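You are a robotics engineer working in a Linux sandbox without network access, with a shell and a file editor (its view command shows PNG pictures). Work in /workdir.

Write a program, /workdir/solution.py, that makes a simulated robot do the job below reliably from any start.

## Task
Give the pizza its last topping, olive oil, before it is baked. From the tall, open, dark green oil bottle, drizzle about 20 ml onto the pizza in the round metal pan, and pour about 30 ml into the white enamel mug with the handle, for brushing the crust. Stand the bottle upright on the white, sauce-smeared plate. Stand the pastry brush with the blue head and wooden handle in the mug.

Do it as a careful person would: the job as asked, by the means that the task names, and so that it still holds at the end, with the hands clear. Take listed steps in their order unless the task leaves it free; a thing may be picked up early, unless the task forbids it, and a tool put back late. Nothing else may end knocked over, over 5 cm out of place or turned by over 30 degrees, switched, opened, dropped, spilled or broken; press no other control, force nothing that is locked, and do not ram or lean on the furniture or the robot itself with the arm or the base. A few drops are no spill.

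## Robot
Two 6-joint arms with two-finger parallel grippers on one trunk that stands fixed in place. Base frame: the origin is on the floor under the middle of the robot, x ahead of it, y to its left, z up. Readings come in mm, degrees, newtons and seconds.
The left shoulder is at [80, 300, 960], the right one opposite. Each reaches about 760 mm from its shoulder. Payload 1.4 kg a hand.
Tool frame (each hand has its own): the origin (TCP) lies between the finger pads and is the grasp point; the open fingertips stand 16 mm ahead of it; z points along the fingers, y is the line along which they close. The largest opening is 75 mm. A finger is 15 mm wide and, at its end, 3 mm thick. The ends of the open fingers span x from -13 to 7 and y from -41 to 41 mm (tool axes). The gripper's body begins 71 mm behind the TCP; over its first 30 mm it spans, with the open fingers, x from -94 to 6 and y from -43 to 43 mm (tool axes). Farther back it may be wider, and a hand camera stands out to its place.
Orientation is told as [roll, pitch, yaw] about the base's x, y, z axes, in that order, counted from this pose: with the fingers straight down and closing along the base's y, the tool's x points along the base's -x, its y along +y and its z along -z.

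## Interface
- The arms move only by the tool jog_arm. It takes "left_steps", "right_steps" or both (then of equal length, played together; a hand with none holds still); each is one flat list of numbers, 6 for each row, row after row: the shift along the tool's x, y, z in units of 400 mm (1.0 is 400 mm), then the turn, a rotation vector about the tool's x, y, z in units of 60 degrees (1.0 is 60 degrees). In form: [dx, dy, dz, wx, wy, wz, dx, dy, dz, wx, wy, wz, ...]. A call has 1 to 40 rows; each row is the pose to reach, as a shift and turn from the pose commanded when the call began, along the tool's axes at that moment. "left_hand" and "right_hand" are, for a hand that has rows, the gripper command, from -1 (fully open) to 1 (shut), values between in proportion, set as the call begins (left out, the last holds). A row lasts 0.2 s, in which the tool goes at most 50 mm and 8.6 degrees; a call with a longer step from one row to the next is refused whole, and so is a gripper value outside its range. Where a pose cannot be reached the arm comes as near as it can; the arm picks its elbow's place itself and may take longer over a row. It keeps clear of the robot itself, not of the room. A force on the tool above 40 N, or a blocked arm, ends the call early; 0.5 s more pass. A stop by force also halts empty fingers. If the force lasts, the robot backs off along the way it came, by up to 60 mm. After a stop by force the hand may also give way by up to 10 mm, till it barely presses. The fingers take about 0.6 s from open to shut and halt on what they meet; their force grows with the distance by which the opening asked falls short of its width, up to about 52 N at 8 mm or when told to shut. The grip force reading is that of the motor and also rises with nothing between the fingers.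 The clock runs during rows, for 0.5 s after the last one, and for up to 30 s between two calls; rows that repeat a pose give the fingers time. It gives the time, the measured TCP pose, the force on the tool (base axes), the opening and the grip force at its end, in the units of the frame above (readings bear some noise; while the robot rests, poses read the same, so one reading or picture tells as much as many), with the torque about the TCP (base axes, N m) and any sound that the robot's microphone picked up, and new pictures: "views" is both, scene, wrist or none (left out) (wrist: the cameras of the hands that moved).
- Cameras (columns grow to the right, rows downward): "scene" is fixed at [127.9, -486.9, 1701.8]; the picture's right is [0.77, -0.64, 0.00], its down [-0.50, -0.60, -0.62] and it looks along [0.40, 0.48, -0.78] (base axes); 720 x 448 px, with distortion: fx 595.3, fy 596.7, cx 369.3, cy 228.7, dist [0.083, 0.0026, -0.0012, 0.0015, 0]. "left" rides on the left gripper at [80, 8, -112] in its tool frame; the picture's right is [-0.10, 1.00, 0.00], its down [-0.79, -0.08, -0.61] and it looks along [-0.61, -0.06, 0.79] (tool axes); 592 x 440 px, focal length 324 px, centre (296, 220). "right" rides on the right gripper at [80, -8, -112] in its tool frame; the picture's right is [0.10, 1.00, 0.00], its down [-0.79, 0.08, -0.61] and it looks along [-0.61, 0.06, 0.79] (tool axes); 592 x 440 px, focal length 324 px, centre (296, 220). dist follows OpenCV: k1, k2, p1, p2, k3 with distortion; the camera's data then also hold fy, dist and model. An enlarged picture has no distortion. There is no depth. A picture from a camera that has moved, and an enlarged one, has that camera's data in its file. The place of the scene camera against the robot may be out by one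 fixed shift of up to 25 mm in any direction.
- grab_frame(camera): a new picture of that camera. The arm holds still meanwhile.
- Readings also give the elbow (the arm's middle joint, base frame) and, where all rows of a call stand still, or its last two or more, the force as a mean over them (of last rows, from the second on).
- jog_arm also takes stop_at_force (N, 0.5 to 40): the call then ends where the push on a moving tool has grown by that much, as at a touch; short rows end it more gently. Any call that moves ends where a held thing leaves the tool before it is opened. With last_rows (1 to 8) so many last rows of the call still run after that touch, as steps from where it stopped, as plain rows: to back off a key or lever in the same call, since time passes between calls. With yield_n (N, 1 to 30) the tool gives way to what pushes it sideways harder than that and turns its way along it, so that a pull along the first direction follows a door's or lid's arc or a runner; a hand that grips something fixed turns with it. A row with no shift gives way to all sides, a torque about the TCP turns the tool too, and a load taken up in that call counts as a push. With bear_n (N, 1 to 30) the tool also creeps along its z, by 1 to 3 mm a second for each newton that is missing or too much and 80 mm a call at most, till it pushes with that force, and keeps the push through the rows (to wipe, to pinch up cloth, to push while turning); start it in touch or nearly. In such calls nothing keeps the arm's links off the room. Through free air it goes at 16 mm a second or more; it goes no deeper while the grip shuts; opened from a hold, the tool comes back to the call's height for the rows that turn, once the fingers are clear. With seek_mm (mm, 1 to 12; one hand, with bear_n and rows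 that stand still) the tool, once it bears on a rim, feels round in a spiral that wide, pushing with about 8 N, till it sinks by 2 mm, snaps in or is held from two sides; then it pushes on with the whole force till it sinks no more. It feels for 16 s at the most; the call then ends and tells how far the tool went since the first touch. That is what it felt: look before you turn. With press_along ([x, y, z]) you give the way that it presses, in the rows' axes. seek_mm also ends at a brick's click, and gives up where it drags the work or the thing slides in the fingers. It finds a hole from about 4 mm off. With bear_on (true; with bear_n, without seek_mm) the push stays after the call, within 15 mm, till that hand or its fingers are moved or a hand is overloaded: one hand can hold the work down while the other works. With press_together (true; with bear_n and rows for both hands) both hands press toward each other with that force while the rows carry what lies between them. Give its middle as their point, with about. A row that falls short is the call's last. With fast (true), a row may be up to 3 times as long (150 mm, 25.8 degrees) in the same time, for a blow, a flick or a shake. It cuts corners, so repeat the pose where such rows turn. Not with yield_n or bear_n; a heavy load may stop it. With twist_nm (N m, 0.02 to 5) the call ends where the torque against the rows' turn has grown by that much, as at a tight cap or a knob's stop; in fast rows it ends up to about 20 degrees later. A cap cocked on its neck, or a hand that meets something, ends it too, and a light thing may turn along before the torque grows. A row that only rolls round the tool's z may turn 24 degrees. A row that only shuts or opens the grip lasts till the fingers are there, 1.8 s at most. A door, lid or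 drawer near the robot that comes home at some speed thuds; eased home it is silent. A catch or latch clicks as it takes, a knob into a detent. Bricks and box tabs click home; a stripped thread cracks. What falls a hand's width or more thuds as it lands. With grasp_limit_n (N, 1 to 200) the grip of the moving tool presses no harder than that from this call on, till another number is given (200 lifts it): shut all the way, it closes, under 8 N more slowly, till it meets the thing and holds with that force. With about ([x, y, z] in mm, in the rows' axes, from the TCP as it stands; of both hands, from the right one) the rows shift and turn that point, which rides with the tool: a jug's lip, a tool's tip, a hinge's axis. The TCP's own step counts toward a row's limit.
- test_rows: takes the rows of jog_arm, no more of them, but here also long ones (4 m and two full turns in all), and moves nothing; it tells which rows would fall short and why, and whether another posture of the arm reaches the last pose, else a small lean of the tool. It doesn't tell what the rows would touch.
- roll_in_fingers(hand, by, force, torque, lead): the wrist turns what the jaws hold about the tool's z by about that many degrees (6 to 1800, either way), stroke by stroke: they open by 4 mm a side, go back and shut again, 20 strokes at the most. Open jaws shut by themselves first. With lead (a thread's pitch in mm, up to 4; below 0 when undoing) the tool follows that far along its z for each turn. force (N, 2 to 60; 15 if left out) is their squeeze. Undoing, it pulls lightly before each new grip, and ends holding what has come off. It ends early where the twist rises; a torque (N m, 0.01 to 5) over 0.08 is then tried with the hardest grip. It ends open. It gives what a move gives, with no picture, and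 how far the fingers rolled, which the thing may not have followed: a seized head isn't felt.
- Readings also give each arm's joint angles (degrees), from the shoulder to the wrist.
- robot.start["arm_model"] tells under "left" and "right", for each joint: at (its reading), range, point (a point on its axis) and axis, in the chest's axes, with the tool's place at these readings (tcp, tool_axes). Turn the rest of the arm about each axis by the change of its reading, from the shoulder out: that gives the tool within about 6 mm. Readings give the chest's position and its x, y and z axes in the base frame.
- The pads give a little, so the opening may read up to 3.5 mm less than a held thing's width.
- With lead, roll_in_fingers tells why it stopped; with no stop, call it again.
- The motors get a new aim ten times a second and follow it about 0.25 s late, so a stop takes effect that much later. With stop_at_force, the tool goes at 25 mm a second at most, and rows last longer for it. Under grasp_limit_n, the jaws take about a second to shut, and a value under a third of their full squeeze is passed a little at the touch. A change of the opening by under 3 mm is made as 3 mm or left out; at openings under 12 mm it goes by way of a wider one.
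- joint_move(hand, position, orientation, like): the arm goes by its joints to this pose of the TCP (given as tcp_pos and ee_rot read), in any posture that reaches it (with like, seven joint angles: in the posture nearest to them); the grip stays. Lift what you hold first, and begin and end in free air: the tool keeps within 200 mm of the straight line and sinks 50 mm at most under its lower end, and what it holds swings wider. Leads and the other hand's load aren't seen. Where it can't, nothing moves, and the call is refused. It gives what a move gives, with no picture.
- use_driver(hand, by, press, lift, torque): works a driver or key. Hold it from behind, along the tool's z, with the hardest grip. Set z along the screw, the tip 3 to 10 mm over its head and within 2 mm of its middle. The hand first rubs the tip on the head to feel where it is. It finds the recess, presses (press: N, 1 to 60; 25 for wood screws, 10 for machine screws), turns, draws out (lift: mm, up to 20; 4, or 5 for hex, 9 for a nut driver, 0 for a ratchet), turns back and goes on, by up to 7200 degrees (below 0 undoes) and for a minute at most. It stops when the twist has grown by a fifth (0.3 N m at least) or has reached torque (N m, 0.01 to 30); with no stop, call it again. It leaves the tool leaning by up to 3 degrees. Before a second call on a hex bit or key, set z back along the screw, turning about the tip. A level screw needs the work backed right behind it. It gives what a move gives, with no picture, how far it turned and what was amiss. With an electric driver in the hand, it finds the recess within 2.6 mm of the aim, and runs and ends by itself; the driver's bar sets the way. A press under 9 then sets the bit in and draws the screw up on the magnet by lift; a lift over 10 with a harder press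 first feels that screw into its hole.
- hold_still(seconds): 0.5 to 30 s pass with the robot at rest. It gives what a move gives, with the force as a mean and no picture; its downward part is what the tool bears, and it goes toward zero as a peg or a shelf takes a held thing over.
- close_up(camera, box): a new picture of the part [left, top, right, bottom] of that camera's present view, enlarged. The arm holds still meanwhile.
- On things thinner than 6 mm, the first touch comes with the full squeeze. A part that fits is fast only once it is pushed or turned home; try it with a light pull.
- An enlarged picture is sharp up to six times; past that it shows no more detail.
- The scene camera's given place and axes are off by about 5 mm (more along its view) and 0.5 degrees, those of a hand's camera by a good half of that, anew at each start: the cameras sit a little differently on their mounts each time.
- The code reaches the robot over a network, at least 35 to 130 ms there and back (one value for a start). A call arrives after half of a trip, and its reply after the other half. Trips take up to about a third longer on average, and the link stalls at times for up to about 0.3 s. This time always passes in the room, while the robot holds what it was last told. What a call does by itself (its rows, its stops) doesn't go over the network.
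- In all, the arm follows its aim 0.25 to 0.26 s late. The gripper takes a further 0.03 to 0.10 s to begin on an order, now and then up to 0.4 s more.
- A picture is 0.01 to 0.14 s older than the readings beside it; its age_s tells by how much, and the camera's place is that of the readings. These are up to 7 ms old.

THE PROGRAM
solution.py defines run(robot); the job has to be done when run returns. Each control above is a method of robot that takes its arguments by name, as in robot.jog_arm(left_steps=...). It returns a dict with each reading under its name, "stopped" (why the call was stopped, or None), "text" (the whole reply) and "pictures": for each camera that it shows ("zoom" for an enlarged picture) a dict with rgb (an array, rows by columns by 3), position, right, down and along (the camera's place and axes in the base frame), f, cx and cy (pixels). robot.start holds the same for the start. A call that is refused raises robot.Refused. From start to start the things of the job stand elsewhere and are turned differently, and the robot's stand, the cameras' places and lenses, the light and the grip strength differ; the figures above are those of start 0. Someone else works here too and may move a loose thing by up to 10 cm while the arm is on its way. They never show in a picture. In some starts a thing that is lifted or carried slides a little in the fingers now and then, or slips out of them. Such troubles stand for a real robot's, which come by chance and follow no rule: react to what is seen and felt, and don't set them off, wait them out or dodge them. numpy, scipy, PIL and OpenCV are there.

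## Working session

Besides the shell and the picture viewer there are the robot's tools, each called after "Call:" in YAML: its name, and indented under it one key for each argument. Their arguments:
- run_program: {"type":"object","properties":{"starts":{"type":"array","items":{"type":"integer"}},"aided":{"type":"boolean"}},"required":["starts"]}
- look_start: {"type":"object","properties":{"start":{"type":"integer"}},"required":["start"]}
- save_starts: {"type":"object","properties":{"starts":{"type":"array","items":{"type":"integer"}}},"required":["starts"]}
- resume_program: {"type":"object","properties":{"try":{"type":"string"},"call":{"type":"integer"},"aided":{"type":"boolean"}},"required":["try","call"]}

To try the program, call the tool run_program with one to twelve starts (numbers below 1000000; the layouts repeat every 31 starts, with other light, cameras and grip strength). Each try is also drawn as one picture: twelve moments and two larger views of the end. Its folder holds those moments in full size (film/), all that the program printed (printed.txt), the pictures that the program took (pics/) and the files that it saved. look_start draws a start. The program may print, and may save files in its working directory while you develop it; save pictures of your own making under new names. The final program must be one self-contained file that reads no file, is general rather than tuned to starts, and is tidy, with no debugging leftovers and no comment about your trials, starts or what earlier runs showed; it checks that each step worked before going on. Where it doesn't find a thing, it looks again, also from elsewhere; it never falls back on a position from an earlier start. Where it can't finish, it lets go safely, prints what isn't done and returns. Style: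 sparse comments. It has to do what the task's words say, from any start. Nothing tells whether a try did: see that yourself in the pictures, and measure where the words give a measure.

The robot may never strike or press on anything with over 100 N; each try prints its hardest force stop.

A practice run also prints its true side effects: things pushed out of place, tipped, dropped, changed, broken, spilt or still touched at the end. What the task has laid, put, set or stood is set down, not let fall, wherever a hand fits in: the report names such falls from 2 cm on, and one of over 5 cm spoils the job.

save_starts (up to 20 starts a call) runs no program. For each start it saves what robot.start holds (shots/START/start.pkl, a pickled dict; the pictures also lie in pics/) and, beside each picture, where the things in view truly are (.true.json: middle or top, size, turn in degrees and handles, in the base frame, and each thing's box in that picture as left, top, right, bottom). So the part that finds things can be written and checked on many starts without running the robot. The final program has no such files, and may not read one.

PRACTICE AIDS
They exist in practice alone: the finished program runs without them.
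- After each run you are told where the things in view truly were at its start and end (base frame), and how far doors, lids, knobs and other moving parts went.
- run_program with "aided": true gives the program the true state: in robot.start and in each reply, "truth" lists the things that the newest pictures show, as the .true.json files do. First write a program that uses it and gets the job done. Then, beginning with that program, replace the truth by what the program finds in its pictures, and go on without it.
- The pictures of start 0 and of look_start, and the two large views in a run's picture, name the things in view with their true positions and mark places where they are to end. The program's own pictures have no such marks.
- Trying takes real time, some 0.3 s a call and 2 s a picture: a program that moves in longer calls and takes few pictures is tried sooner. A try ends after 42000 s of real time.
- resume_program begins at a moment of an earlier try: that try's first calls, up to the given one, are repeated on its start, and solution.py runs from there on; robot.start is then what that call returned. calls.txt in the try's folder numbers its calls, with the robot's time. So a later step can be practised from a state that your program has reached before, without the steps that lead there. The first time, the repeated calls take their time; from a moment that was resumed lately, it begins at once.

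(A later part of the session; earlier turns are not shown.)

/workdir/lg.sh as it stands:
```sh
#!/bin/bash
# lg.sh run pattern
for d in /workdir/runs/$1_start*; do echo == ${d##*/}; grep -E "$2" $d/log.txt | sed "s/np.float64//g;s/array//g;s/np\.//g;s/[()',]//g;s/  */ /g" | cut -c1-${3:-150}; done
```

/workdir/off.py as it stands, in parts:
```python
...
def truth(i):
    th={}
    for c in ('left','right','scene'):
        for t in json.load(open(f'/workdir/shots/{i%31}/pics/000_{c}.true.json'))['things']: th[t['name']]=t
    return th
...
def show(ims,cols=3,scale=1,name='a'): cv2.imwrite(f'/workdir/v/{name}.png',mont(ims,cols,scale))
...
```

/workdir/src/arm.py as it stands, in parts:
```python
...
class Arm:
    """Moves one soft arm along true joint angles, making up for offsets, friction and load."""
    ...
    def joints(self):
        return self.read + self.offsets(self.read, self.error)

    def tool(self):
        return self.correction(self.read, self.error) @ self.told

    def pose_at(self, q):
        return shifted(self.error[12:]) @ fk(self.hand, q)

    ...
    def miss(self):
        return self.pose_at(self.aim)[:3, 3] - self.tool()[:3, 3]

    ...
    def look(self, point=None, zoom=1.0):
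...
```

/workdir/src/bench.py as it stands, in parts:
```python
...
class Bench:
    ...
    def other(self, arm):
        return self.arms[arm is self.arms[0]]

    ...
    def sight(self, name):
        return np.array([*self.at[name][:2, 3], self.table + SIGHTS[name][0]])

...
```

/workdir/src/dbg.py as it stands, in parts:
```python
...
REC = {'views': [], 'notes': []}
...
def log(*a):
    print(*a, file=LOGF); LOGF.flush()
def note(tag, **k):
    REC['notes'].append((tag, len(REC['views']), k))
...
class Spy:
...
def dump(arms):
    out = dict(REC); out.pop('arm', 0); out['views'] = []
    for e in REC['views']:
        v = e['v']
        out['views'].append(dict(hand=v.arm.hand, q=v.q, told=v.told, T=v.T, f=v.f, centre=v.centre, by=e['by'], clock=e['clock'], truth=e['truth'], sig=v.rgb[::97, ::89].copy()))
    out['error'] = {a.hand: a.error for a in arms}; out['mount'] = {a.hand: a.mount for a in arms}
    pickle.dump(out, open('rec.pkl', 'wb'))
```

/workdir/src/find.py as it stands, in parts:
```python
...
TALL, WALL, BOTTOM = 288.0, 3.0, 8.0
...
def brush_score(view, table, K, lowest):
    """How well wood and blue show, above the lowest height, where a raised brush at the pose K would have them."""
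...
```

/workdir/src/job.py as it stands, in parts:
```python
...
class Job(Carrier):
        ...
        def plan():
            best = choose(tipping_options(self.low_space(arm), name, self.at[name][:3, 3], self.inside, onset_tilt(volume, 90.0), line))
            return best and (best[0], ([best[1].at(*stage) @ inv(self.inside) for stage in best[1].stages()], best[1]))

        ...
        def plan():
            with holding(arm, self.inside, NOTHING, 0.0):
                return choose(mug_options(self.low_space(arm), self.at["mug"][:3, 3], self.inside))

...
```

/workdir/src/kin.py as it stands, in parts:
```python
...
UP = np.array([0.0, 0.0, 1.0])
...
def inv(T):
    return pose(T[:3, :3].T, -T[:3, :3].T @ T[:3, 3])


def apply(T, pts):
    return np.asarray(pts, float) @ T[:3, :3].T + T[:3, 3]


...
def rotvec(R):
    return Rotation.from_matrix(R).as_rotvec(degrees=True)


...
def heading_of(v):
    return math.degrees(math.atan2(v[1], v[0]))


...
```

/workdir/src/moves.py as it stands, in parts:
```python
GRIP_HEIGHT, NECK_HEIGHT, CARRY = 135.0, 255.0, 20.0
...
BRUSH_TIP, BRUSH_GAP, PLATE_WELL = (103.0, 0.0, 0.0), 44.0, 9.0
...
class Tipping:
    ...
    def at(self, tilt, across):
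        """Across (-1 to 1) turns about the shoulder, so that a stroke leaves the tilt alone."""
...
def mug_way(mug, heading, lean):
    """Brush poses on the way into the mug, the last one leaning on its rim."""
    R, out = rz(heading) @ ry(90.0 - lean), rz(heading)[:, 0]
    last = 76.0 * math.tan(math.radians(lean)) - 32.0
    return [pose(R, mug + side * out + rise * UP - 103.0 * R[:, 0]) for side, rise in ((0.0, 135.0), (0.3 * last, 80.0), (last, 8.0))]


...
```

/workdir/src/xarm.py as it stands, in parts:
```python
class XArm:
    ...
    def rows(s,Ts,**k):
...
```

```bash
cd /workdir && cat > src/x8.py <<'E'


def traced(cls, name, show=lambda a, r: r):
    f = getattr(cls, name) if isinstance(cls, type) else globals()[name]
    def g(*a, **k):
        t = _time.process_time()
        try:
            r = f(*a, **k)
        except Failure as e:
            log(name, 'RAISED', e); raise
        log(name, show(a, r), 'n%d' % len(REC['views']), 'c%d' % len(REC['calls']), 'cpu%.1f' % (_time.process_time() - t)); return r
    if isinstance(cls, type): setattr(cls, name, g)
    else: globals()[name] = g
pz = lambda T: None if T is None else np.r_[T[:3, 3], heading_of(T[:, 0])]
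J = lambda: REC['arm']
def true(name):
    return [(t['centre'], t['yaw'], t['tilt']) for t in REC.get('truth') or () if name in t['name']]
traced(None, 'fit_bottle', lambda a, r: (pz(r[0]), round(r[1], 2)))
traced(None, 'find_brush', lambda a, r: (pz(r[0]), round(r[1], 2)))
traced(None, 'fit_held', lambda a, r: (note('gauge', B=a[2], labels=a[3], C=r[0]) or '', apply(inv(a[2]) @ r[0], GRIP_HEIGHT * UP) - GRIP_HEIGHT * UP, rotvec((inv(a[2]) @ r[0])[:3, :3]), round(r[1], 2)))
traced(None, 'fit_held_brush', lambda a, r: (note('brush', K=a[2], grip=a[3], F=r) or '', r is not None and (apply(r, BRUSH_TIP) - apply(a[2], BRUSH_TIP), rotvec((inv(a[2]) @ r)[:3, :3]), '%.2f %.2f' % (brush_score(a[0], a[1], a[2], 0), brush_score(a[0], a[1], r, 0))), pz(a[2]), true('brush')))
traced(None, 'brush_in_mug', lambda a, r: (r, '%.2f' % max(brush_score(a[0], a[1][2], mug_way(a[1], h, l)[-1], a[1][2] + 85) for h in range(0, 360, 5) for l in (30, 34, 38, 42))))
traced(None, 'oil_level')
traced(Bench, 'recognise', lambda a, r: (a[1], pz(r)))
traced(Bench, 'survey', lambda a, r: (a[0].table, {n: pz(T) for n, T in a[0].at.items()}))
traced(Bench, 'watch', lambda a, r: (a[1].hand, r, a[1].aim))
traced(Carrier, 'pick', lambda a, r: (a[1].hand, a[2], r, a[1].gap))
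traced(Carrier, 'shift', lambda a, r: (a[1], r))
traced(Carrier, 'set_down', lambda a, r: (a[0].load, pz(a[0].at[a[0].load]), true(a[0].load)))
traced(Carrier, 'put_back'); traced(Carrier, 'recover')
traced(Arm, 'settle', lambda a, r: (a[0].hand, a[0].clock, a[0].tool()[:3, 3], a[0].miss()))
traced(Arm, 'glide', lambda a, r: (a[0].hand, a[0].clock, a[0].tool()[:3, 3], a[0].miss()))
traced(Arm, 'open', lambda a, r: (a[0].hand, a[0].clock, a[0].gap, a[0].miss()))
traced(Arm, 'weigh', lambda a, r: a[0].weight)
traced(Job, 'measure', lambda a, r: ('V %.1f' % a[0].volume, {n: np.array(s) for n, s in a[0].strokes.items()}, 'bias %.2f' % a[0].bias, inv(a[0].inside)[:3, 3], a[0].holder.clock))
_play = Arm.play
def _spied(self, rows, ease=2, rest=0):
    if rest != 6:
        return _play(self, rows, ease, rest)
    import sys
    v = sys._getframe(1).f_locals; job = v['self']; tip = v['tip']
    row = dict(name=v['name'], extra=v['extra'], late=v['late'], tilt=v['tilt'], volume=v['volume'], spin=tip.spin, spot=tip.spot, heading=tip.heading, off=self.aim - self.joints(), miss=self.miss(), q=self.aim,
               inside=job.inside, seen=job.seen, grip=job.steps[-1], roll=v['roll'][5], lip=apply(self.tool() @ job.inside, TALL * UP), foot=job.at[v['name']][:3, 3], truth=true('bottle'), bias=job.bias, hand=self.hand)
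    if v['name'] == 'mug' and not job.strokes['mug'] and REC.get('stream'):
        _play(self, rows[:9], 2, 0); job.other(self).look(job.sight('mug') + 30 * UP, 2.0)
        REC['scene'] = self.robot.grab_frame(camera='scene')['pictures']['scene']; row['peak'] = self.tool() @ job.inside; row['peak_truth'] = true('bottle')
        _play(self, rows[12:], 2, 6)
    else:
        _play(self, rows, ease, rest)
    row['after'] = v['tilt_of'](self.pose_at(self.aim)) - v['tilt_of'](self.tool()); row['off_after'] = self.aim - self.joints()
    note('stroke', **row); log('STROKE', row['name'], 'extra %.2f late %.2f after %.2f skew %.0f' % (row['extra'], row['late'], row['after'], 90 - abs(tip.spin)), tip.spot - row['foot'], row['miss'], self.clock)
Arm.play = _spied
_init = Job.__init__
def _caught(self, robot):
    REC['arm'] = self; _init(self, robot)
Job.__init__ = _caught
_run = run
def run(robot):
    robot = Spy(robot)
    REC['stream'] = any('bottle' in t['name'] and np.allclose(t['centre'][:2], STREAM, atol=1.5) for t in robot.start.get('truth') or ())
    try:
        _run(robot)
    finally:
        dump(J().arms)
E
python -c "
from off import *
print('STREAM =',truth(19)['olive oil bottle']['centre'][:2])" > src/x9.py; cat src/x9.py
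cat > dv.sh <<'E'
#!/bin/bash
./mk.sh kin.py arm.py calib.py plan.py find.py moves.py oil.py bench.py carry.py job.py "$@"
E
chmod +x dv.sh; ./dv.sh dbg.py x9.py x8.py
(GH=135 python t27.py 1 > /tmp/d135.txt 2>&1 &) ; (GH=123 python t27.py 1 > /tmp/d123.txt 2>&1 &); sleep 560; cut -c1-170 /tmp/d135.txt
```

```text
STREAM = [489.0, -184.0]
1879 ../solution.py
0 ok r135p23 p0,160,0 p50,160,0 p0,160,0 m0,160,15 m0,160,15 m0,160,15 l11p76 gap 37 sim 352 cpu 9
1 ok r135p23 p70,160,0 p70,160,0 p70,160,0 m0,160,15 m0,160,8 NOWATCH m0,160,8 l12p69 shift brush:True [-30.   0.] 60 l12p70 gap 37 sim 397 cpu 36
2 ok r135p16 p0,160,0 p50,160,0 p0,160,0 m0,160,8 m0,160,8 m0,160,8 l10p90 gap 24 sim 383 cpu 24
3 ok r135p23 p0,160,0 p50,160,0 p0,160,0 m0,160,15 m0,160,8 m0,160,8 l12p70 gap 33 sim 353 cpu 8
4 ok r135p23 p0,160,0 p50,160,0 p0,160,0 m0,160,15 m0,160,8 m0,160,8 l10p75 shift brush:True [-60.   0.] 30 l10p90 gap 29 sim 398 cpu 14
5 ok r135p23 p25,160,0 p50,160,0 p25,160,0 m0,160,15 m0,160,15 m0,160,15 l10p75 shift brush:True [-60. -30.] 30 l10p90 gap 29 sim 384 cpu 13
6 ok r135p20 p0,160,0 p50,160,0 p0,160,0 m0,160,15 m0,160,15 m0,160,15 l10p60 shift brush:True [-30.  30.] 60 l11p76 gap 48 sim 389 cpu 16
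7 ok r135p23 p0,160,0 p50,160,0 p0,160,0 m0,160,15 m0,160,15 m0,160,15 l12p69 shift brush:True [0. 0.] 60 l11p76 gap 47 sim 382 cpu 13
8 ok r135p12 p25,160,0 p50,160,0 p25,160,0 m0,160,8 m0,160,8 m0,160,8 l11p76 gap 32 sim 358 cpu 7
9 ok r135p23 p45,160,0 p50,160,0 p0,160,0 m0,160,15 m0,160,15 m0,160,15 l10p75 shift brush:True [-30.   0.] 60 l10p90 gap 30 sim 382 cpu 12
10 ok r135p23 p20,160,0 p50,160,0 p0,160,0 m0,160,15 m0,160,15 m0,160,15 l11p76 gap 27 sim 348 cpu 18
11 ok r135p20 p25,160,0 p50,160,0 p25,160,0 m0,160,15 m0,160,15 m0,160,15 l10p75 shift brush:True [-60. -30.] 60 l10p90 gap 34 sim 388 cpu 11
12 ok r135p23 p0,160,0 p50,160,0 p0,160,0 m0,160,15 m0,160,15 m0,160,15 l10p90 gap 31 sim 387 cpu 9
13 ok r135p20 p50,160,0 p50,160,0 p50,160,0 m0,160,8 m0,160,8 m0,160,8 l10p75 shift brush:True [0. 0.] 60 l10p90 gap 33 sim 404 cpu 14
14 ok r135p23 p0,160,0 p50,160,0 p0,160,0 m0,160,15 m0,160,15 m0,160,15 l12p70 gap 31 sim 364 cpu 8
15 ok r135p23 p20,160,0 p50,160,0 p0,160,0 m0,160,15 m0,160,15 m0,160,15 l12p70 gap 28 sim 366 cpu 9
16 ok r135p20 p50,160,0 p50,160,0 p50,160,0 m0,160,8 NOWATCH m0,160,8 m0,160,8 l10p60 shift brush:True [-90. -30.] 60 l11p76 gap 32 sim 417 cpu 38
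17 ok r135p20 p0,160,0 p50,160,0 p0,160,0 m0,160,15 m0,160,15 m0,160,15 l12p69 shift brush:True [-30.   0.] 60 l12p70 gap 19 sim 409 cpu 12
18 ok NOWATCH NOWATCH r135p23 p20,160,0 p50,160,0 p0,160,0 m0,160,15 m0,160,15 m0,160,15 l10p90 gap 44 sim 356 cpu 15
19 ok r135p20 p0,160,0 p50,160,0 p0,160,0 m0,160,8 m0,160,8 m0,160,8 l10p75 shift brush:True [-60.   0.] 90 l10p90 gap 38 sim 397 cpu 12
20 ok l255p10 shift bottle:True [0. 0.] 22 r135p23 p0,160,0 p50,160,0 p0,160,0 m0,160,15 m0,160,15 m0,160,15 l10p90 gap 45 sim 376 cpu 28
21 ok r135p23 p0,160,0 p50,160,0 p0,160,0 m0,160,15 m0,160,15 m0,160,15 l10p90 gap 49 sim 352 cpu 10
22 ok r135p23 p45,160,0 p50,160,0 p0,160,0 m0,160,15 m0,160,15 m0,160,15 l10p90 gap 37 sim 345 cpu 9
23 ok r135p16 p50,160,0 p50,160,0 p50,160,0 m0,160,8 m0,160,8 m0,160,8 l10p90 gap 29 sim 362 cpu 26
24 ok l135p23 p45,160,0 p50,160,0 p0,160,0 m0,140,30 m0,140,30 m0,140,30 l10p90 gap 31 sim 386 cpu 15
25 ok r135p23 p25,160,0 p50,160,0 p25,160,0 m0,160,15 m0,160,15 m0,160,15 l10p75 shift brush:True [-30.   0.] 60 l10p90 gap 30 sim 415 cpu 13
26 ok l135p20 p45,160,8 p25,160,8 p0,140,8 m0,140,30 m0,160,15 m0,160,15 NOWATCH l12p57 shift brush:True [ 0. 30.] 0 l10p90 gap 30 sim 460 cpu 42
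27 ok r135p23 p45,160,0 p50,160,0 p0,160,0 m0,160,15 m0,160,15 m0,160,15 l12p70 gap 49 sim 349 cpu 9
28 ok r135p20 p25,160,0 p50,160,0 p25,160,0 m0,160,8 m0,160,8 m0,160,8 l10p75 shift brush:True [0. 0.] 60 l10p90 gap 35 sim 392 cpu 9
29 ok l255p25 shift bottle:True [0. 0.] 22 r135p23 p45,160,0 p50,160,0 p0,160,0 m0,160,15 m0,160,15 m0,160,15 l10p90 gap 27 sim 387 cpu 25
30 ok r135p20 p50,160,0 p50,160,0 p50,160,0 m0,160,8 m0,160,8 m0,160,8 l10p90 gap 34 sim 375 cpu 9
```

```bash
cd /workdir && cut -c1-150 /tmp/d123.txt | sed 's/shift brush:True/sb/;s/,160,/,/g'
```

```text
0 ok r123p23 p0,0 p70,0 p0,0 m0,15 m0,15 m0,15 l11p76 gap 44 sim 358 cpu 8
1 ok r123p23 p70,0 p70,0 p70,0 m0,15 m0,15 m0,8 NOWATCH l12p69 sb [-30.   0.] 60 l12p70 gap 34 sim 399 cpu 36
2 ok r123p16 p0,0 p70,0 p0,0 m0,8 m0,8 m0,8 l10p90 gap 27 sim 371 cpu 12
3 ok r123p23 p0,0 p50,0 p0,0 m0,15 m0,15 m0,8 l12p70 gap 41 sim 347 cpu 8
4 ok r123p23 p0,0 p70,0 p0,0 m0,15 m0,15 m0,15 l10p75 sb [-60.   0.] 30 l10p90 gap 32 sim 383 cpu 13
5 ok r123p23 p25,0 p50,0 p25,0 m0,15 m0,15 m0,15 l10p75 sb [-60. -30.] 30 l10p90 gap 29 sim 385 cpu 13
6 ok r123p23 p0,0 p70,0 p0,0 m0,15 m0,15 m0,15 l10p60 sb [-30.  30.] 60 l11p76 gap 44 sim 389 cpu 15
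7 ok r123p23 p0,0 p50,0 p0,0 m0,15 m0,15 m0,15 l12p69 sb [0. 0.] 60 l11p76 gap 47 sim 383 cpu 13
8 ok r123p16 p25,0 p50,0 p25,0 m0,8 m0,8 m0,8 l11p76 gap 32 sim 351 cpu 8
9 ok r123p23 p45,0 p50,0 p0,0 m0,15 m0,15 m0,15 l10p75 sb [-30.   0.] 60 l10p90 gap 32 sim 390 cpu 13
10 ok r123p23 p20,0 p50,0 p0,0 m0,15 m0,15 m0,15 l11p76 gap 28 sim 345 cpu 13
11 ok r123p23 p25,0 p50,0 p25,0 m0,15 m0,15 m0,15 l10p75 sb [-60. -30.] 60 l10p90 gap 31 sim 406 cpu 20
12 ok r123p23 p0,0 p50,0 p0,0 m0,15 m0,15 m0,15 l10p90 gap 44 sim 389 cpu 8
13 ok r123p20 p25,0 p50,0 p25,0 m0,8 m0,8 NOWATCH m0,8 l10p75 sb [0. 0.] 60 l10p90 gap 46 sim 421 cpu 34
14 ok r123p23 p0,0 p70,0 p0,0 m0,15 m0,15 m0,15 l12p70 gap 37 sim 364 cpu 8
15 ok r123p23 p20,0 p50,0 p0,0 m0,15 m0,15 m0,15 l12p70 gap 28 sim 366 cpu 8
16 ok r123p23 p50,0 p50,0 p50,0 m0,15 m0,15 m0,15 l10p60 sb [-90. -30.] 60 l11p76 gap 39 sim 386 cpu 12
17 ok r123p23 p0,0 p70,0 p0,0 m0,15 m0,15 m0,15 l12p69 sb [-30.   0.] 60 l12p70 gap 19 sim 408 cpu 12
18 ok NOWATCH NOWATCH r123p23 p20,0 p50,0 p0,0 m0,15 m0,15 m0,15 l10p90 gap 47 sim 361 cpu 16
19 ok r123p23 p0,0 p50,0 p0,0 m0,15 m0,15 m0,15 l10p75 sb [-60.   0.] 90 l10p90 gap 36 sim 391 cpu 12
20 ok l255p10 shift bottle:True [0. 0.] 22 r123p23 p0,0 p50,0 p0,0 m0,15 m0,15 m0,15 l10p90 gap 45 sim 378 cpu 26
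21 ok r123p23 p0,0 p50,0 p0,0 m0,15 m0,15 m0,15 l10p90 gap 44 sim 353 cpu 8
22 ok r123p23 p45,0 p50,0 p0,0 m0,15 m0,15 m0,15 l10p90 gap 38 sim 348 cpu 9
23 ok r123p16 p50,0 p50,0 p50,0 m0,8 m0,8 m0,8 l10p90 gap 43 sim 355 cpu 7
24 ok l123p23 p45,0 p25,0 p0,0 m0,30 m0,30 m0,140,30 l10p90 gap 31 sim 370 cpu 15
25 ok r123p23 p25,0 p50,0 p25,0 m0,15 m0,15 m0,15 l10p75 sb [-30.   0.] 60 l10p90 gap 31 sim 414 cpu 20
26 ok l123p23 p45,8 p50,140,15 p0,140,15 m0,15 m0,15 m0,15 NOWATCH l12p57 sb [ 0. 30.] 0 l10p90 gap 36 sim 466 cpu 41
27 ok r123p23 p45,0 p50,0 p0,0 m0,15 m0,15 m0,15 l12p70 gap 47 sim 352 cpu 9
28 ok r123p23 p25,0 p50,0 p25,0 m0,15 m0,15 m0,15 l10p75 sb [0. 0.] 60 l10p90 gap 32 sim 386 cpu 8
29 ok l255p25 shift bottle:True [0. 0.] 22 r123p23 p45,0 p50,0 NOWATCH p0,0 m0,15 m0,15 m0,15 l10p90 gap 25 sim 390 cpu 46
30 ok r123p23 p50,0 p50,0 p50,0 m0,15 m0,15 m0,15 l10p90 gap 37 sim 370 cpu 9
```

Call:
run_program:
  starts: [0,20,24,26,19,5]
  aided: true

```text
start 0: the program ran to its end; ended at 409 s after 144 calls; force stops 0; side effects: olive oil is still touched; picture: runs/014_start0/film.png
truly, at the start (base frame, mm): olive oil bottle middle [521.0, -288.0, 884.0], turned -53.0 degrees; pizza pan middle [691.0, 57.0, 763.0], turned 90.0 degrees; enamel mug middle [405.0, -54.0, 780.0], turned -98.0 degrees; side plate middle [682.0, -250.0, 750.0], turned -179.0 degrees; pastry brush middle [547.0, 371.0, 746.0], turned -113.0 degrees; mug top [407.0, -39.0, 744.0], turned -98.0 degrees; large glass bowl middle [440.0, 580.0, 779.0], turned 90.0 degrees; garlic slice middle [546.0, 111.0, 755.0], turned 90.0 degrees; green pepper strip middle [596.0, 165.0, 761.0], turned 90.0 degrees; red pepper strip middle [587.0, 139.0, 756.0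], turned 90.0 degrees; red pepper strip middle [557.0, 92.0, 756.0], turned 90.0 degrees; green pepper strip middle [580.0, 86.0, 759.0], turned 90.0 degrees; green pepper strip middle [553.0, 46.0, 757.0], turned 90.0 degrees
truly, at the end (base frame, mm): olive oil bottle middle [471.0, 8.0, 1097.0], turned -24.0 degrees; pizza pan middle [691.0, 57.0, 763.0], turned 90.0 degrees; enamel mug middle [405.0, -54.0, 780.0], turned -98.0 degrees; side plate middle [682.0, -250.0, 750.0], turned -179.0 degrees; pastry brush middle [547.0, 371.0, 746.0], turned -113.0 degrees; onion sliver middle [604.0, -56.0, 756.0], turned 87.0 degrees; onion sliver middle [633.0, -83.0, 758.0], turned 91.0 degrees; red pepper strip middle [604.0, -36.0, 756.0], turned 90.0 degrees; green pepper strip middle [566.0, 2.0, 757.0], turned 90.0 degrees; red pepper strip middle [633.0, -70.0, 756.0], turned 90.0 degrees; onion sliver middle [576.0, 18.0, 755.0], turned 90.0 degrees; onion sliver middle [633.0, -36.0, 758.0], turned 89.0 degrees; green pepper strip middle [553.0, 46.0, 757.0], turned 90.0 degrees; red pepper strip middle [641.0, -33.0, 757.0], turned 91.0 degrees; green pepper strip middle [601.0, 16.0, 757.0], turned 90.0 degrees; green pepper strip middle [623.0, -4.0, 759.0], turned 90.0 degrees
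pan: 21.2 ml of oil
Trouble: no free place for the bottle
Trouble: no free place for the bottle
Trouble: no free place for the bottle
Trouble: no free place for the bottle
Trouble: no free place for the bottle
Trouble: no free place for the bottle
Trouble: no free place for the bottle
Trouble: no free place for the bottle
Trouble: no free place for the bottle
Trouble: no free place for the bottle
Not done: pour oil into the mug; stand the bottle on the plate; stand the brush in the mug

start 20: the program ran to its end; ended at 580 s after 235 calls; force stops 0; side effects: none; picture: runs/014_start20/film.png
truly, at the start (base frame, mm): olive oil bottle middle [402.0, -282.0, 884.0], turned 74.0 degrees; pizza pan middle [691.0, 57.0, 763.0], turned 90.0 degrees; enamel mug middle [403.0, 117.0, 780.0], turned 16.0 degrees; side plate middle [686.0, -261.0, 750.0], turned 0.0 degrees; pastry brush middle [487.0, 338.0, 746.0], turned 28.0 degrees; garlic slice middle [546.0, 111.0, 755.0], turned 90.0 degrees; green pepper strip middle [553.0, 46.0, 757.0], turned 90.0 degrees; red pepper strip middle [557.0, 93.0, 756.0], turned 90.0 degrees; green pepper strip middle [580.0, 86.0, 759.0], turned 90.0 degrees; green pepper strip middle [566.0, 3.0, 757.0], turned 90.0 degrees; red pepper strip middle [587.0, 140.0, 756.0], turned 90.0 degrees; red pepper strip middle [592.0, 113.0, 756.0], turned 90.0 degrees; onion sliver middle [567.0, -49.0, 767.0], turned 90.0 degrees; red pepper strip middle [589.0, 44.0, 757.0], turned 90.0 degrees; green pepper strip middle [596.0, 92.0, 756.0], turned 90.0 degrees; green pepper strip middle [596.0, 165.0, 761.0], turned 90.0 degrees
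truly, at the end (base frame, mm): olive oil bottle middle [682.0, -252.0, 890.0], turned 4.0 degrees; pizza pan middle [691.0, 57.0, 763.0], turned 90.0 degrees; enamel mug middle [403.0, 117.0, 780.0], turned 16.0 degrees; side plate middle [686.0, -261.0, 750.0], turned 0.0 degrees; pastry brush middle [384.0, 75.0, 826.0], turned 84.0 degrees; large glass bowl middle [440.0, 580.0, 779.0], turned 90.0 degrees
pan: 20.9 ml of oil
mug: 33.8 ml of oil
Done.

start 24: the program ran to its end; ended at 188 s after 92 calls; force stops 0; side effects: olive oil is still touched; picture: runs/014_start24/film.png
truly, at the start (base frame, mm): olive oil bottle middle [308.0, -178.0, 884.0], turned 102.0 degrees; pizza pan middle [641.0, 107.0, 763.0], turned 90.0 degrees; enamel mug middle [338.0, 185.0, 780.0], turned 63.0 degrees; side plate middle [553.0, -238.0, 750.0], turned 161.0 degrees; pastry brush middle [505.0, 421.0, 746.0], turned 78.0 degrees; mug top [331.0, 172.0, 744.0], turned 63.0 degrees; rolling pin middle [700.0, -410.0, 761.0], turned 180.0 degrees; onion sliver middle [517.0, 1.0, 767.0], turned 90.0 degrees; garlic slice middle [496.0, 161.0, 755.0], turned 90.0 degrees; red pepper strip middle [583.0, -20.0, 756.0], turned 90.0 degrees; red pepper strip middle [507.0, 142.0, 756.0], turned 90.0 degrees; green pepper strip middle [503.0, 96.0, 757.0], turned 90.0 degrees; red pepper strip middle [554.0, 14.0, 756.0], turned 90.0 degrees; green pepper strip middle [530.0, 136.0, 759.0], turned 90.0 degrees; red pepper strip middle [537.0, 189.0, 756.0], turned 90.0 degrees; red pepper strip middle [542.0, 163.0, 756.0], turned 90.0 degrees
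truly, at the end (base frame, mm): olive oil bottle middle [489.0, -7.0, 1100.0], turned 114.0 degrees; pizza pan middle [641.0, 107.0, 763.0], turned 90.0 degrees; enamel mug middle [338.0, 185.0, 780.0], turned 63.0 degrees; side plate middle [553.0, -238.0, 750.0], turned 161.0 degrees; pastry brush middle [505.0, 421.0, 746.0], turned 78.0 degrees; onion sliver middle [517.0, 1.0, 767.0], turned 90.0 degrees; green pepper strip middle [516.0, 52.0, 757.0], turned 90.0 degrees; red pepper strip middle [554.0, 14.0, 756.0], turned 90.0 degrees; green pepper strip middle [566.0, 54.0, 762.0], turned 73.0 degrees; green pepper strip middle [573.0, 46.0, 759.0], turned 90.0 degrees; onion sliver middle [583.0, 14.0, 758.0], turned 89.0 degrees; green pepper strip middle [551.0, 66.0, 757.0], turned 90.0 degrees; green pepper strip middle [503.0, 96.0, 757.0], turned 90.0 degrees; red pepper strip middle [583.0, -20.0, 756.0], turned 90.0 degrees; red pepper strip middle [591.0, 17.0, 757.0], turned 91.0 degrees; red pepper strip middle [539.0, 93.0, 757.0], turned 90.0 degrees
Trouble: cannot see the oil's level
Trouble: no free place for the bottle
Trouble: no free place for the bottle
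Trouble: no free place for the bottle
Trouble: no free place for the bottle
Trouble: no free place for the bottle
Trouble: no free place for the bottle
Trouble: no free place for the bottle
Trouble: no free place for the bottle
Trouble: no free place for the bottle
Not done: drizzle oil onto the pizza; pour oil into the mug; stand the bottle on the plate; stand the brush in the mug

start 26: the program ran to its end; ended at 393 s after 159 calls; force stops 0; side effects: olive oil is still touched; picture: runs/014_start26/film.png
truly, at the start (base frame, mm): olive oil bottle middle [507.0, 62.0, 884.0], turned 116.0 degrees; pizza pan middle [449.0, 458.0, 763.0], turned 135.0 degrees; enamel mug middle [382.0, 118.0, 780.0], turned -62.0 degrees; side plate middle [727.0, 245.0, 750.0], turned 64.0 degrees; pastry brush middle [258.0, 585.0, 746.0], turned -129.0 degrees; garlic slice middle [308.0, 394.0, 755.0], turned 135.0 degrees; red pepper strip middle [329.0, 389.0, 756.0], turned 135.0 degrees; garlic slice middle [298.0, 447.0, 755.0], turned 135.0 degrees; red pepper strip middle [317.0, 443.0, 756.0], turned 135.0 degrees; green pepper strip middle [350.0, 400.0, 759.0], turned 135.0 degrees; green pepper strip middle [305.0, 467.0, 761.0], turned 135.0 degrees; green pepper strip middle [358.0, 352.0, 757.0], turned 135.0 degrees; red pepper strip middle [339.0, 427.0, 756.0], turned 135.0 degrees; green pepper strip middle [356.0, 416.0, 756.0], turned 135.0 degrees; green pepper strip middle [381.0, 414.0, 760.0], turned 135.0 degrees; green pepper strip middle [354.0, 460.0, 758.0], turned 135.0 degrees
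truly, at the end (base frame, mm): olive oil bottle middle [483.0, -7.0, 1104.0], turned 24.0 degrees; pizza pan middle [449.0, 458.0, 763.0], turned 135.0 degrees; enamel mug middle [382.0, 118.0, 780.0], turned -62.0 degrees; side plate middle [727.0, 245.0, 750.0], turned 64.0 degrees; pastry brush middle [258.0, 585.0, 746.0], turned -129.0 degrees; mug top [375.0, 131.0, 744.0], turned -62.0 degrees; onion sliver middle [435.0, 295.0, 767.0], turned 135.0 degrees; green pepper strip middle [398.0, 331.0, 757.0], turned 135.0 degrees; green pepper strip middle [358.0, 352.0, 757.0], turned 135.0 degrees; onion sliver middle [394.0, 349.0, 755.0], turned 135.0 degrees; onion sliver middle [467.0, 316.0, 756.0], turned 133.0 degrees; red pepper strip middle [452.0, 331.0, 756.0], turned 135.0 degrees; red pepper strip middle [329.0, 389.0, 756.0], turned 135.0 degrees; green pepper strip middle [413.0, 365.0, 757.0], turned 135.0 degrees; garlic slice middle [308.0, 394.0, 755.0], turned 135.0 degrees; red pepper strip middle [386.0, 377.0, 757.0], turned 135.0 degrees
Trouble: cannot see the oil's level
Trouble: no free place for the bottle
Trouble: no free place for the bottle
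Trouble: no free place for the bottle
Trouble: no free place for the bottle
Trouble: no free place for the bottle
Trouble: no free place for the bottle
Trouble: no free place for the bottle
Trouble: no free place for the bottle
Trouble: no free place for the bottle
Not done: drizzle oil onto the pizza; pour oil into the mug; stand the bottle on the plate; stand the brush in the mug

start 19: the program ran to its end; ended at 557 s after 236 calls; force stops 0; side effects: none; picture: runs/014_start19/film.png
truly, at the start (base frame, mm): olive oil bottle middle [489.0, -184.0, 884.0], turned -11.0 degrees; pizza pan middle [691.0, 57.0, 763.0], turned 90.0 degrees; enamel mug middle [380.0, 61.0, 780.0], turned -119.0 degrees; side plate middle [663.0, -269.0, 750.0], turned 103.0 degrees; pastry brush middle [602.0, 355.0, 746.0], turned -165.0 degrees; mug top [387.0, 74.0, 744.0], turned -119.0 degrees; red pepper strip middle [557.0, 93.0, 756.0], turned 90.0 degrees; green pepper strip middle [553.0, 46.0, 757.0], turned 90.0 degrees; red pepper strip middle [587.0, 140.0, 756.0], turned 90.0 degrees; green pepper strip middle [580.0, 86.0, 759.0], turned 90.0 degrees; green pepper strip middle [596.0, 165.0, 761.0], turned 90.0 degrees; red pepper strip middle [592.0, 113.0, 756.0], turned 90.0 degrees; green pepper strip middle [596.0, 92.0, 756.0], turned 90.0 degrees; green pepper strip middle [566.0, 3.0, 757.0], turned 90.0 degrees; onion sliver middle [576.0, 18.0, 755.0], turned 90.0 degrees; red pepper strip middle [589.0, 44.0, 757.0], turned 90.0 degrees
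truly, at the end (base frame, mm): olive oil bottle middle [667.0, -266.0, 890.0], turned 5.0 degrees; pizza pan middle [691.0, 57.0, 763.0], turned 90.0 degrees; enamel mug middle [379.0, 61.0, 780.0], turned -119.0 degrees; side plate middle [663.0, -269.0, 750.0], turned 103.0 degrees; pastry brush middle [371.0, 39.0, 826.0], turned 66.0 degrees; large glass bowl middle [440.0, 580.0, 779.0], turned 90.0 degrees; green pepper strip middle [436.0, 784.0, 784.0], turned 90.0 degrees; red pepper strip middle [428.0, 796.0, 787.0], turned 89.0 degrees; green pepper strip middle [417.0, 810.0, 783.0], turned 89.0 degrees
pan: 23.2 ml of oil
mug: 31.6 ml of oil
Done.

start 5: the program ran to its end; ended at 1217 s after 508 calls; force stops 0; side effects: green strip was pushed out of place; picture: runs/014_start5/film.png
truly, at the start (base frame, mm): olive oil bottle middle [448.0, -247.0, 884.0], turned -178.0 degrees; pizza pan middle [741.0, 7.0, 763.0], turned 90.0 degrees; enamel mug middle [420.0, 82.0, 780.0], turned 92.0 degrees; side plate middle [733.0, -322.0, 750.0], turned -24.0 degrees; pastry brush middle [591.0, 334.0, 746.0], turned -132.0 degrees
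truly, at the end (base frame, mm): olive oil bottle middle [744.0, -324.0, 890.0], turned -179.0 degrees; pizza pan middle [742.0, 7.0, 763.0], turned 90.0 degrees; enamel mug middle [420.0, 82.0, 780.0], turned 92.0 degrees; side plate middle [733.0, -322.0, 750.0], turned -24.0 degrees; pastry brush middle [684.0, 239.0, 745.0], turned -131.0 degrees; large glass bowl middle [490.0, 530.0, 779.0], turned 90.0 degrees; green pepper strip middle [486.0, 734.0, 784.0], turned 90.0 degrees; red pepper strip middle [478.0, 746.0, 787.0], turned 89.0 degrees; green pepper strip middle [467.0, 760.0, 783.0], turned 89.0 degrees; red pepper strip middle [460.0, 773.0, 784.0], turned 89.0 degrees
pan: 24.6 ml of oil
mug: 28.9 ml of oil
Trouble: could not take the brush
Trouble: could not take the brush
Trouble: could not take the brush
Trouble: could not take the brush
Trouble: could not take the brush
Trouble: could not take the brush
Trouble: could not take the brush
Not done: stand the brush in the mug
```

```bash
cd /workdir; ./lg.sh 014 "STROKE|measure|fit_held|oil_level|RAISED" 140 | grep -v "put_back RAISED\|recover RAISED" | sed 's/cpu.*//' | head -150
```

```text
== 014_start0
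fit_held [ 1. -3. -3.1] [0.2 1.5 0.4] 0.37 n26 c66 
oil_level 152.2440451375245 n26 c66 
measure V 433.9 {pan: [] dtype=float64 mug: [] dtype=float64} bias 0.00 [ -1.1 0. 138. ] 141.6 n26 c66 
STROKE pan extra 3.06 late 1.43 after 1.80 skew 0 [ -3.7 -0.8 158.9] [ -2.6 0.8 -22.6] 166.2
fit_held [ -2. 2. -12.2] [-0.6 3.3 -0.6] 0.86 n29 c77 
oil_level 149.3230803208749 n29 c77 
measure V 425.1 {pan: [8.8] mug: [] dtype=float64} bias -0.07 [ 0. 0. 150.3] 183.3 n29 c77 
STROKE pan extra 2.85 late 0.37 after 0.13 skew 0 [-42.7 -22.7 160.7] [ -3.3 -0.5 -21.8] 205.9
fit_held [ 0.4 0.1 -0. ] [-0. 0. -0.2] 0.91 n32 c88 
oil_level 145.18992792553385 n32 c88 
measure V 412.7 {pan: [ 8.8 12.4] mug: [] dtype=float64} bias -0.38 [ 0. 0. 150.3] 222.0 n32 c88 
STROKE mug extra 3.24 late 0.81 after 0.53 skew 15 [ -1. 2.8 159.7] [-0.5 -1.5 -2.5] 244.1
fit_held [ 1.8 -0.2 1. ] [ 0.1 0. -0.1] 0.9 n35 c99 
oil_level 141.47836799709683 n35 c99 
measure V 401.5 {pan: [ 8.8 12.4] mug: [11.2]} bias -0.21 [ 0. 0. 150.3] 259.7 n35 c99 
STROKE mug extra 3.04 late 1.29 after 0.47 skew 15 [ 0.3 -0.3 159.8] [-1.4 -0.8 -3.3] 282.0
fit_held [-0.4 -0.8 -6. ] [0. 0.5 0. ] 0.91 n38 c110 
oil_level 136.9505711442434 n38 c110 
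measure V 387.9 {pan: [ 8.8 12.4] mug: [11.2 13.6]} bias -0.36 [ -2. 0. 155.2] 297.8 n38 c110 
STROKE mug extra 2.49 late 1.27 after 0.53 skew 15 [ -0.6 -0.1 160.1] [-1.6 -0.9 -4.2] 320.5
fit_held [ -0.5 -0.2 -12. ] [ 0.1 -1.1 -0.3] 0.91 n41 c121 
oil_level 136.924363761352 n41 c121 
measure V 387.8 {pan: [ 8.8 12.4] mug: [11.2 13.6 0.1]} bias 0.06 [ -0.8 0. 167.3] 336.4 n41 c121 
== 014_start19
fit_held [-5. -2.7 -3.4] [-0.5 1.9 1.5] 0.38 n26 c69 
oil_level 171.2282307772927 n26 c69 
measure V 491.0 {pan: [] dtype=float64 mug: [] dtype=float64} bias 0.00 [ 4.9 0. 138.6] 145.9 n26 c69 
STROKE pan extra 3.06 late 0.92 after 1.01 skew 0 [ 17.4 6.9 159.7] [ -2.8 0.9 -17.3] 169.3
fit_held [-0.4 -0. -1.7] [ 0.3 0.1 -0.3] 0.91 n29 c80 
oil_level 169.2110202498203 n29 c80 
measure V 484.9 {pan: [6.1] mug: [] dtype=float64} bias 0.07 [ 4.9 0. 138.6] 185.8 n29 c80 
STROKE pan extra 3.12 late 0.30 after 0.24 skew 0 [-42.3 -24.3 159.9] [ -3.2 1. -18.2] 207.0
fit_held [-0.4 -0. -0.2] [ 0.1 -0.1 -0.3] 0.9 n32 c91 
oil_level 167.08011053876984 n32 c91 
measure V 478.5 {pan: [6.1 6.4] mug: [] dtype=float64} bias 0.12 [ 4.9 0. 138.6] 222.2 n32 c91 
STROKE pan extra 3.19 late 0.77 after 0.77 skew 0 [ -0.5 -1. 160.6] [ -2.7 0.2 -18.2] 243.7
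fit_held [ 0.2 -0. 0.3] [-0.1 0.1 -0.1] 0.9 n35 c102 
oil_level 163.52962198106914 n35 c102 
measure V 467.8 {pan: [ 6.1 6.4 10.7] mug: [] dtype=float64} bias -0.03 [ 4.9 0. 138.6] 259.4 n35 c102 
STROKE mug extra 3.59 late 0.41 after -0.07 skew 15 [ 0.9 1.3 160.1] [ 0.1 -0.2 -3. ] 278.1
fit_held [ 3.3 -0. 1.4] [-0.2 -0.2 0.1] 0.91 n39 c116 
oil_level 160.48166328859364 n39 c116 
measure V 458.7 {pan: [ 6.1 6.4 10.7] mug: [9.2]} bias 0.22 [ 4.9 0. 138.6] 291.2 n39 c116 
STROKE mug extra 3.55 late 0.70 after 0.15 skew 15 [ 0.1 0.1 160.2] [-0.3 -0.8 -3.8] 309.6
fit_held [0.7 0.1 0. ] [-0.2 0.1 -0.1] 0.91 n42 c127 
oil_level 157.23169412273722 n42 c127 
measure V 448.9 {pan: [ 6.1 6.4 10.7] mug: [9.2 9.8]} bias 0.27 [ 1.6 0. 138.8] 322.7 n42 c127 
STROKE mug extra 3.18 late 0.71 after 0.41 skew 15 [ -0.2 0.1 159.9] [-0.2 -0.7 -3.4] 341.2
fit_held [ 0.4 -0. 0.5] [ 0.1 0. -0.1] 0.9 n45 c138 
oil_level 154.91966018590563 n45 c138 
measure V 441.9 {pan: [ 6.1 6.4 10.7] mug: [9.2 9.8 7. ]} bias 0.20 [ 1.6 0. 138.8] 354.3 n45 c138 
STROKE mug extra 2.93 late 0.80 after 0.37 skew 15 [ -0. -0.1 160.1] [-0.2 0.2 -4. ] 372.8
fit_held [-0.9 -0. -0.4] [-0. -0.2 -0.2] 0.9 n48 c149 
oil_level 153.03674392399964 n48 c149 
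measure V 436.3 {pan: [ 6.1 6.4 10.7] mug: [9.2 9.8 7. 5.7]} bias 0.10 [ 1.6 0. 138.8] 385.9 n48 c149 
fit_held_brush [ 4.1 11.2 -12.5] [ 0. -2. 0.] 0.17 0.40 [356.9 33.8 975.6 69.9] [[370.0 37.0 969.0] 70.0 65] n58 c217 
fit_held_brush [-0.5 -1.3 -0.5] [ 0. 0.5 -0. ] 0.28 0.29 [357.7 37.3 973.7 69.9] [[367.0 32.0 981.0] 70.0 66] n60 c223 
== 014_start20
fit_held [ 1.5 -2.5 -8.2] [0. 2.2 2.4] 0.4 n30 c91 
oil_level 129.71079346071593 n30 c91 
measure V 366.1 {pan: [] dtype=float64 mug: [] dtype=float64} bias 0.00 [ -1.9 0. 143.1] 193.6 n30 c91 
STROKE pan extra 3.06 late 1.32 after 1.75 skew 0 [ 1.2 -2. 160.5] [ -1.9 1.2 -25. ] 217.6
fit_held [ -4.8 0. -19.1] [-0. 3.8 -1.6] 0.9 n33 c102 
oil_level 126.59790828573871 n33 c102 
measure V 356.7 {pan: [9.4] mug: [] dtype=float64} bias -0.09 [ 1.1 0. 162.3] 234.2 n33 c102 
fit_held [ 2.1 -3.5 -9. ] [0.2 2.8 0.8] 0.33 n41 c137 
oil_level 125.62116506708729 n41 c137 
measure V 353.8 {pan: [9.4] mug: [] dtype=float64} bias -0.09 [ -2.5 0. 143.9] 320.1 n41 c137 
STROKE pan extra 2.79 late 0.63 after 0.41 skew 0 [-42.6 -24.3 160. ] [ -2.3 0.7 -16.8] 343.6
fit_held [-2.6 0. 0.3] [-0.4 0.6 -3.8] 0.85 n44 c148 
oil_level 121.79311536753796 n44 c148 
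measure V 342.3 {pan: [ 9.4 11.5] mug: [] dtype=float64} bias -0.38 [ -2.5 0. 143.9] 359.6 n44 c148 
STROKE mug extra 3.23 late 0.58 after 0.43 skew 8 [ 0.4 1.5 160.1] [-1.9 -0.8 -6.2] 379.1
fit_held [ 2.6 0.1 -2.5] [ 0.5 -3.4 -1.1] 0.88 n47 c159 
oil_level 117.59511024222694 n47 c159 
measure V 329.7 {pan: [ 9.4 11.5] mug: [12.6]} bias -0.28 [ -1.9 0. 146.2] 393.1 n47 c159 
STROKE mug extra 2.91 late 0.04 after -0.41 skew 15 [ 0.3 0.2 160.4] [-1.9 -0.8 -9.2] 412.7
fit_held [ 0.8 -0.3 -4.7] [-0.2 0.7 -0.3] 0.89 n50 c170 
oil_level 114.28881680765113 n50 c170 
measure V 319.7 {pan: [ 9.4 11.5] mug: [12.6 9.9]} bias -0.32 [ -2.9 0. 150.9] 426.5 n50 c170 
STROKE mug extra 2.74 late 0.14 after -0.03 skew 15 [ -0.2 0.1 160. ] [-2.4 -0.7 -9.9] 446.0
fit_held [ 1.1 0.1 -2.2] [ 0.5 -4.3 -0. ] 0.87 n53 c181 
oil_level 110.5663256178112 n53 c181 
measure V 308.5 {pan: [ 9.4 11.5] mug: [12.6 9.9 11.2]} bias -0.49 [ -2.6 0. 153.4] 459.8 n53 c181 
fit_held_brush [0.8 3.3 1.5] [-0. -0.5 0. ] 0.66 0.82 [378.8 72.5 966.6 80. ] [[379.0 71.0 970.0] 78.0 66] n61 c222 
== 014_start24
fit_held [-0.8 1.8 4. ] [0.3 1.8 0.3] 0.43 n26 c59 
oil_level None n26 c59 
fit_held [ 1.3 0.3 -0.4] [ 0.6 -0.4 0.9] 0.38 n28 c64 
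oil_level None n28 c64 
fit_held [3.7 0. 0.2] [ 0.3 0.5 -0.6] 0.4 n30 c68 
oil_level None n30 c68 
fit_held [-3.5 2.9 -2.7] [ 0.1 -1. 1.1] 0.35 n32 c73 
oil_level None n32 c73 
fit_held [2.9 2. 2.7] [ 0.1 -0.1 -0.2] 0.4 n34 c78 
oil_level None n34 c78 
fit_held [-2.3 1. -1. ] [0.4 0.1 0. ] 0.38 n36 c83 
oil_level None n36 c83 
fit_held [-0.8 1. -1.1] [ 0.4 1.2 -0.4] 0.41 n38 c87 
oil_level None n38 c87 
fit_held [-1.6 1.5 -0.6] [ 0.6 -0.1 0. ] 0.35 n40 c91 
oil_level None n40 c91 
measure RAISED cannot see the oils level
== 014_start26
fit_held [0.1 1. 1.7] [ 0.5 1.5 -1.1] 0.46 n26 c66 
oil_level None n26 c66 
fit_held [-0.5 -3.5 -0.5] [-0.2 -0.6 -0.7] 0.39 n28 c71 
oil_level None n28 c71 
fit_held [-1.8 -0.8 -3.1] [-0.3 -1.3 -1.1] 0.43 n30 c75 
oil_level None n30 c75 
fit_held [0.1 0.3 2.1] [ 0.1 0.9 -1.3] 0.46 n32 c80 
oil_level None n32 c80 
fit_held [1.1 0.4 1.6] [-0.1 0.6 -1.6] 0.43 n34 c84 
oil_level None n34 c84 
fit_held [-0.6 0.1 2.5] [ 0.3 1. -0.8] 0.42 n36 c88 
oil_level 162.0681893997681 n36 c88 
measure V 463.4 {pan: [] dtype=float64 mug: [] dtype=float64} bias 0.00 [ 1.7 -0. 136.4] 184.3 n36 c88 
STROKE pan extra 3.06 late 0.93 after 0.58 skew 8 [ 40.5 15.9 160.2] [-1.5 -0.1 -1.6] 216.0
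fit_held [ 2.5 -0.1 -3.2] [-0.2 -0.4 -0.2] 0.9 n39 c99 
oil_level None n39 c99 
fit_held [-4. -0.2 -3. ] [-0.4 -1.2 1.2] 0.81 n40 c102 
oil_level None n40 c102 
fit_held [2. 0.9 3.1] [ 0.5 0.9 -0.9] 0.71 n41 c106 
oil_level 160.38544091197008 n41 c106 
measure V 458.4 {pan: [5.1] mug: [] dtype=float64} bias 0.13 [ 1.8 -0. 137. ] 250.1 n41 c106 
STROKE pan extra 3.22 late 0.94 after 0.43 skew 15 [-18.4 -11.6 159.5] [-2.4 0.8 0. ] 282.6
fit_held [ 3. -0.6 -6. ] [ 0.2 1. -0.1] 0.77 n44 c117 
oil_level None n44 c117 
fit_held [-2.6 -0.5 -3.1] [-0.3 -0.2 0.2] 0.82 n45 c121 
oil_level None n45 c121 
fit_held [-0.5 -0.5 2.4] [0.2 0.4 0.1] 0.87 n46 c125 
oil_level None n46 c125 
fit_held [-1. 0.4 -3. ] [-0.6 -1.1 0.7] 0.81 n47 c128 
oil_level None n47 c128 
fit_held [0.5 0.6 3. ] [ 0.6 0.7 -0.4] 0.81 n48 c131 
oil_level None n48 c131 
fit_held [ 2.5 -0. 0. ] [ 0.3 0.7 -0.9] 0.83 n49 c134 
oil_level None n49 c134 
fit_held [-2. -0.3 -0.1] [-0.3 -0.5 0.6] 0.9 n50 c137 
oil_level None n50 c137 
fit_held [-1.5 -0.2 -3. ] [-0.5 -0.9 0.6] 0.81 n51 c140 
oil_level None n51 c140 
measure RAISED cannot see the oils level
== 014_start5
fit_held [-1.7 -3.4 -2. ] [-0.1 0.1 2.5] 0.35 n26 c66 
oil_level 129.91843248210355 n26 c66 
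measure V 366.7 {pan: [] dtype=float64 mug: [] dtype=float64} bias 0.00 [ 0. 0. 135.] 142.8 n26 c66 
STROKE pan extra 3.06 late 1.29 after 0.97 skew 0 [-25.3 -8.2 160.8] [ -0.4 -0.6 -17.6] 183.6
fit_held [-3.9 0. -2.3] [ 0.3 -0.2 -0.8] 0.89 n31 c82 
```

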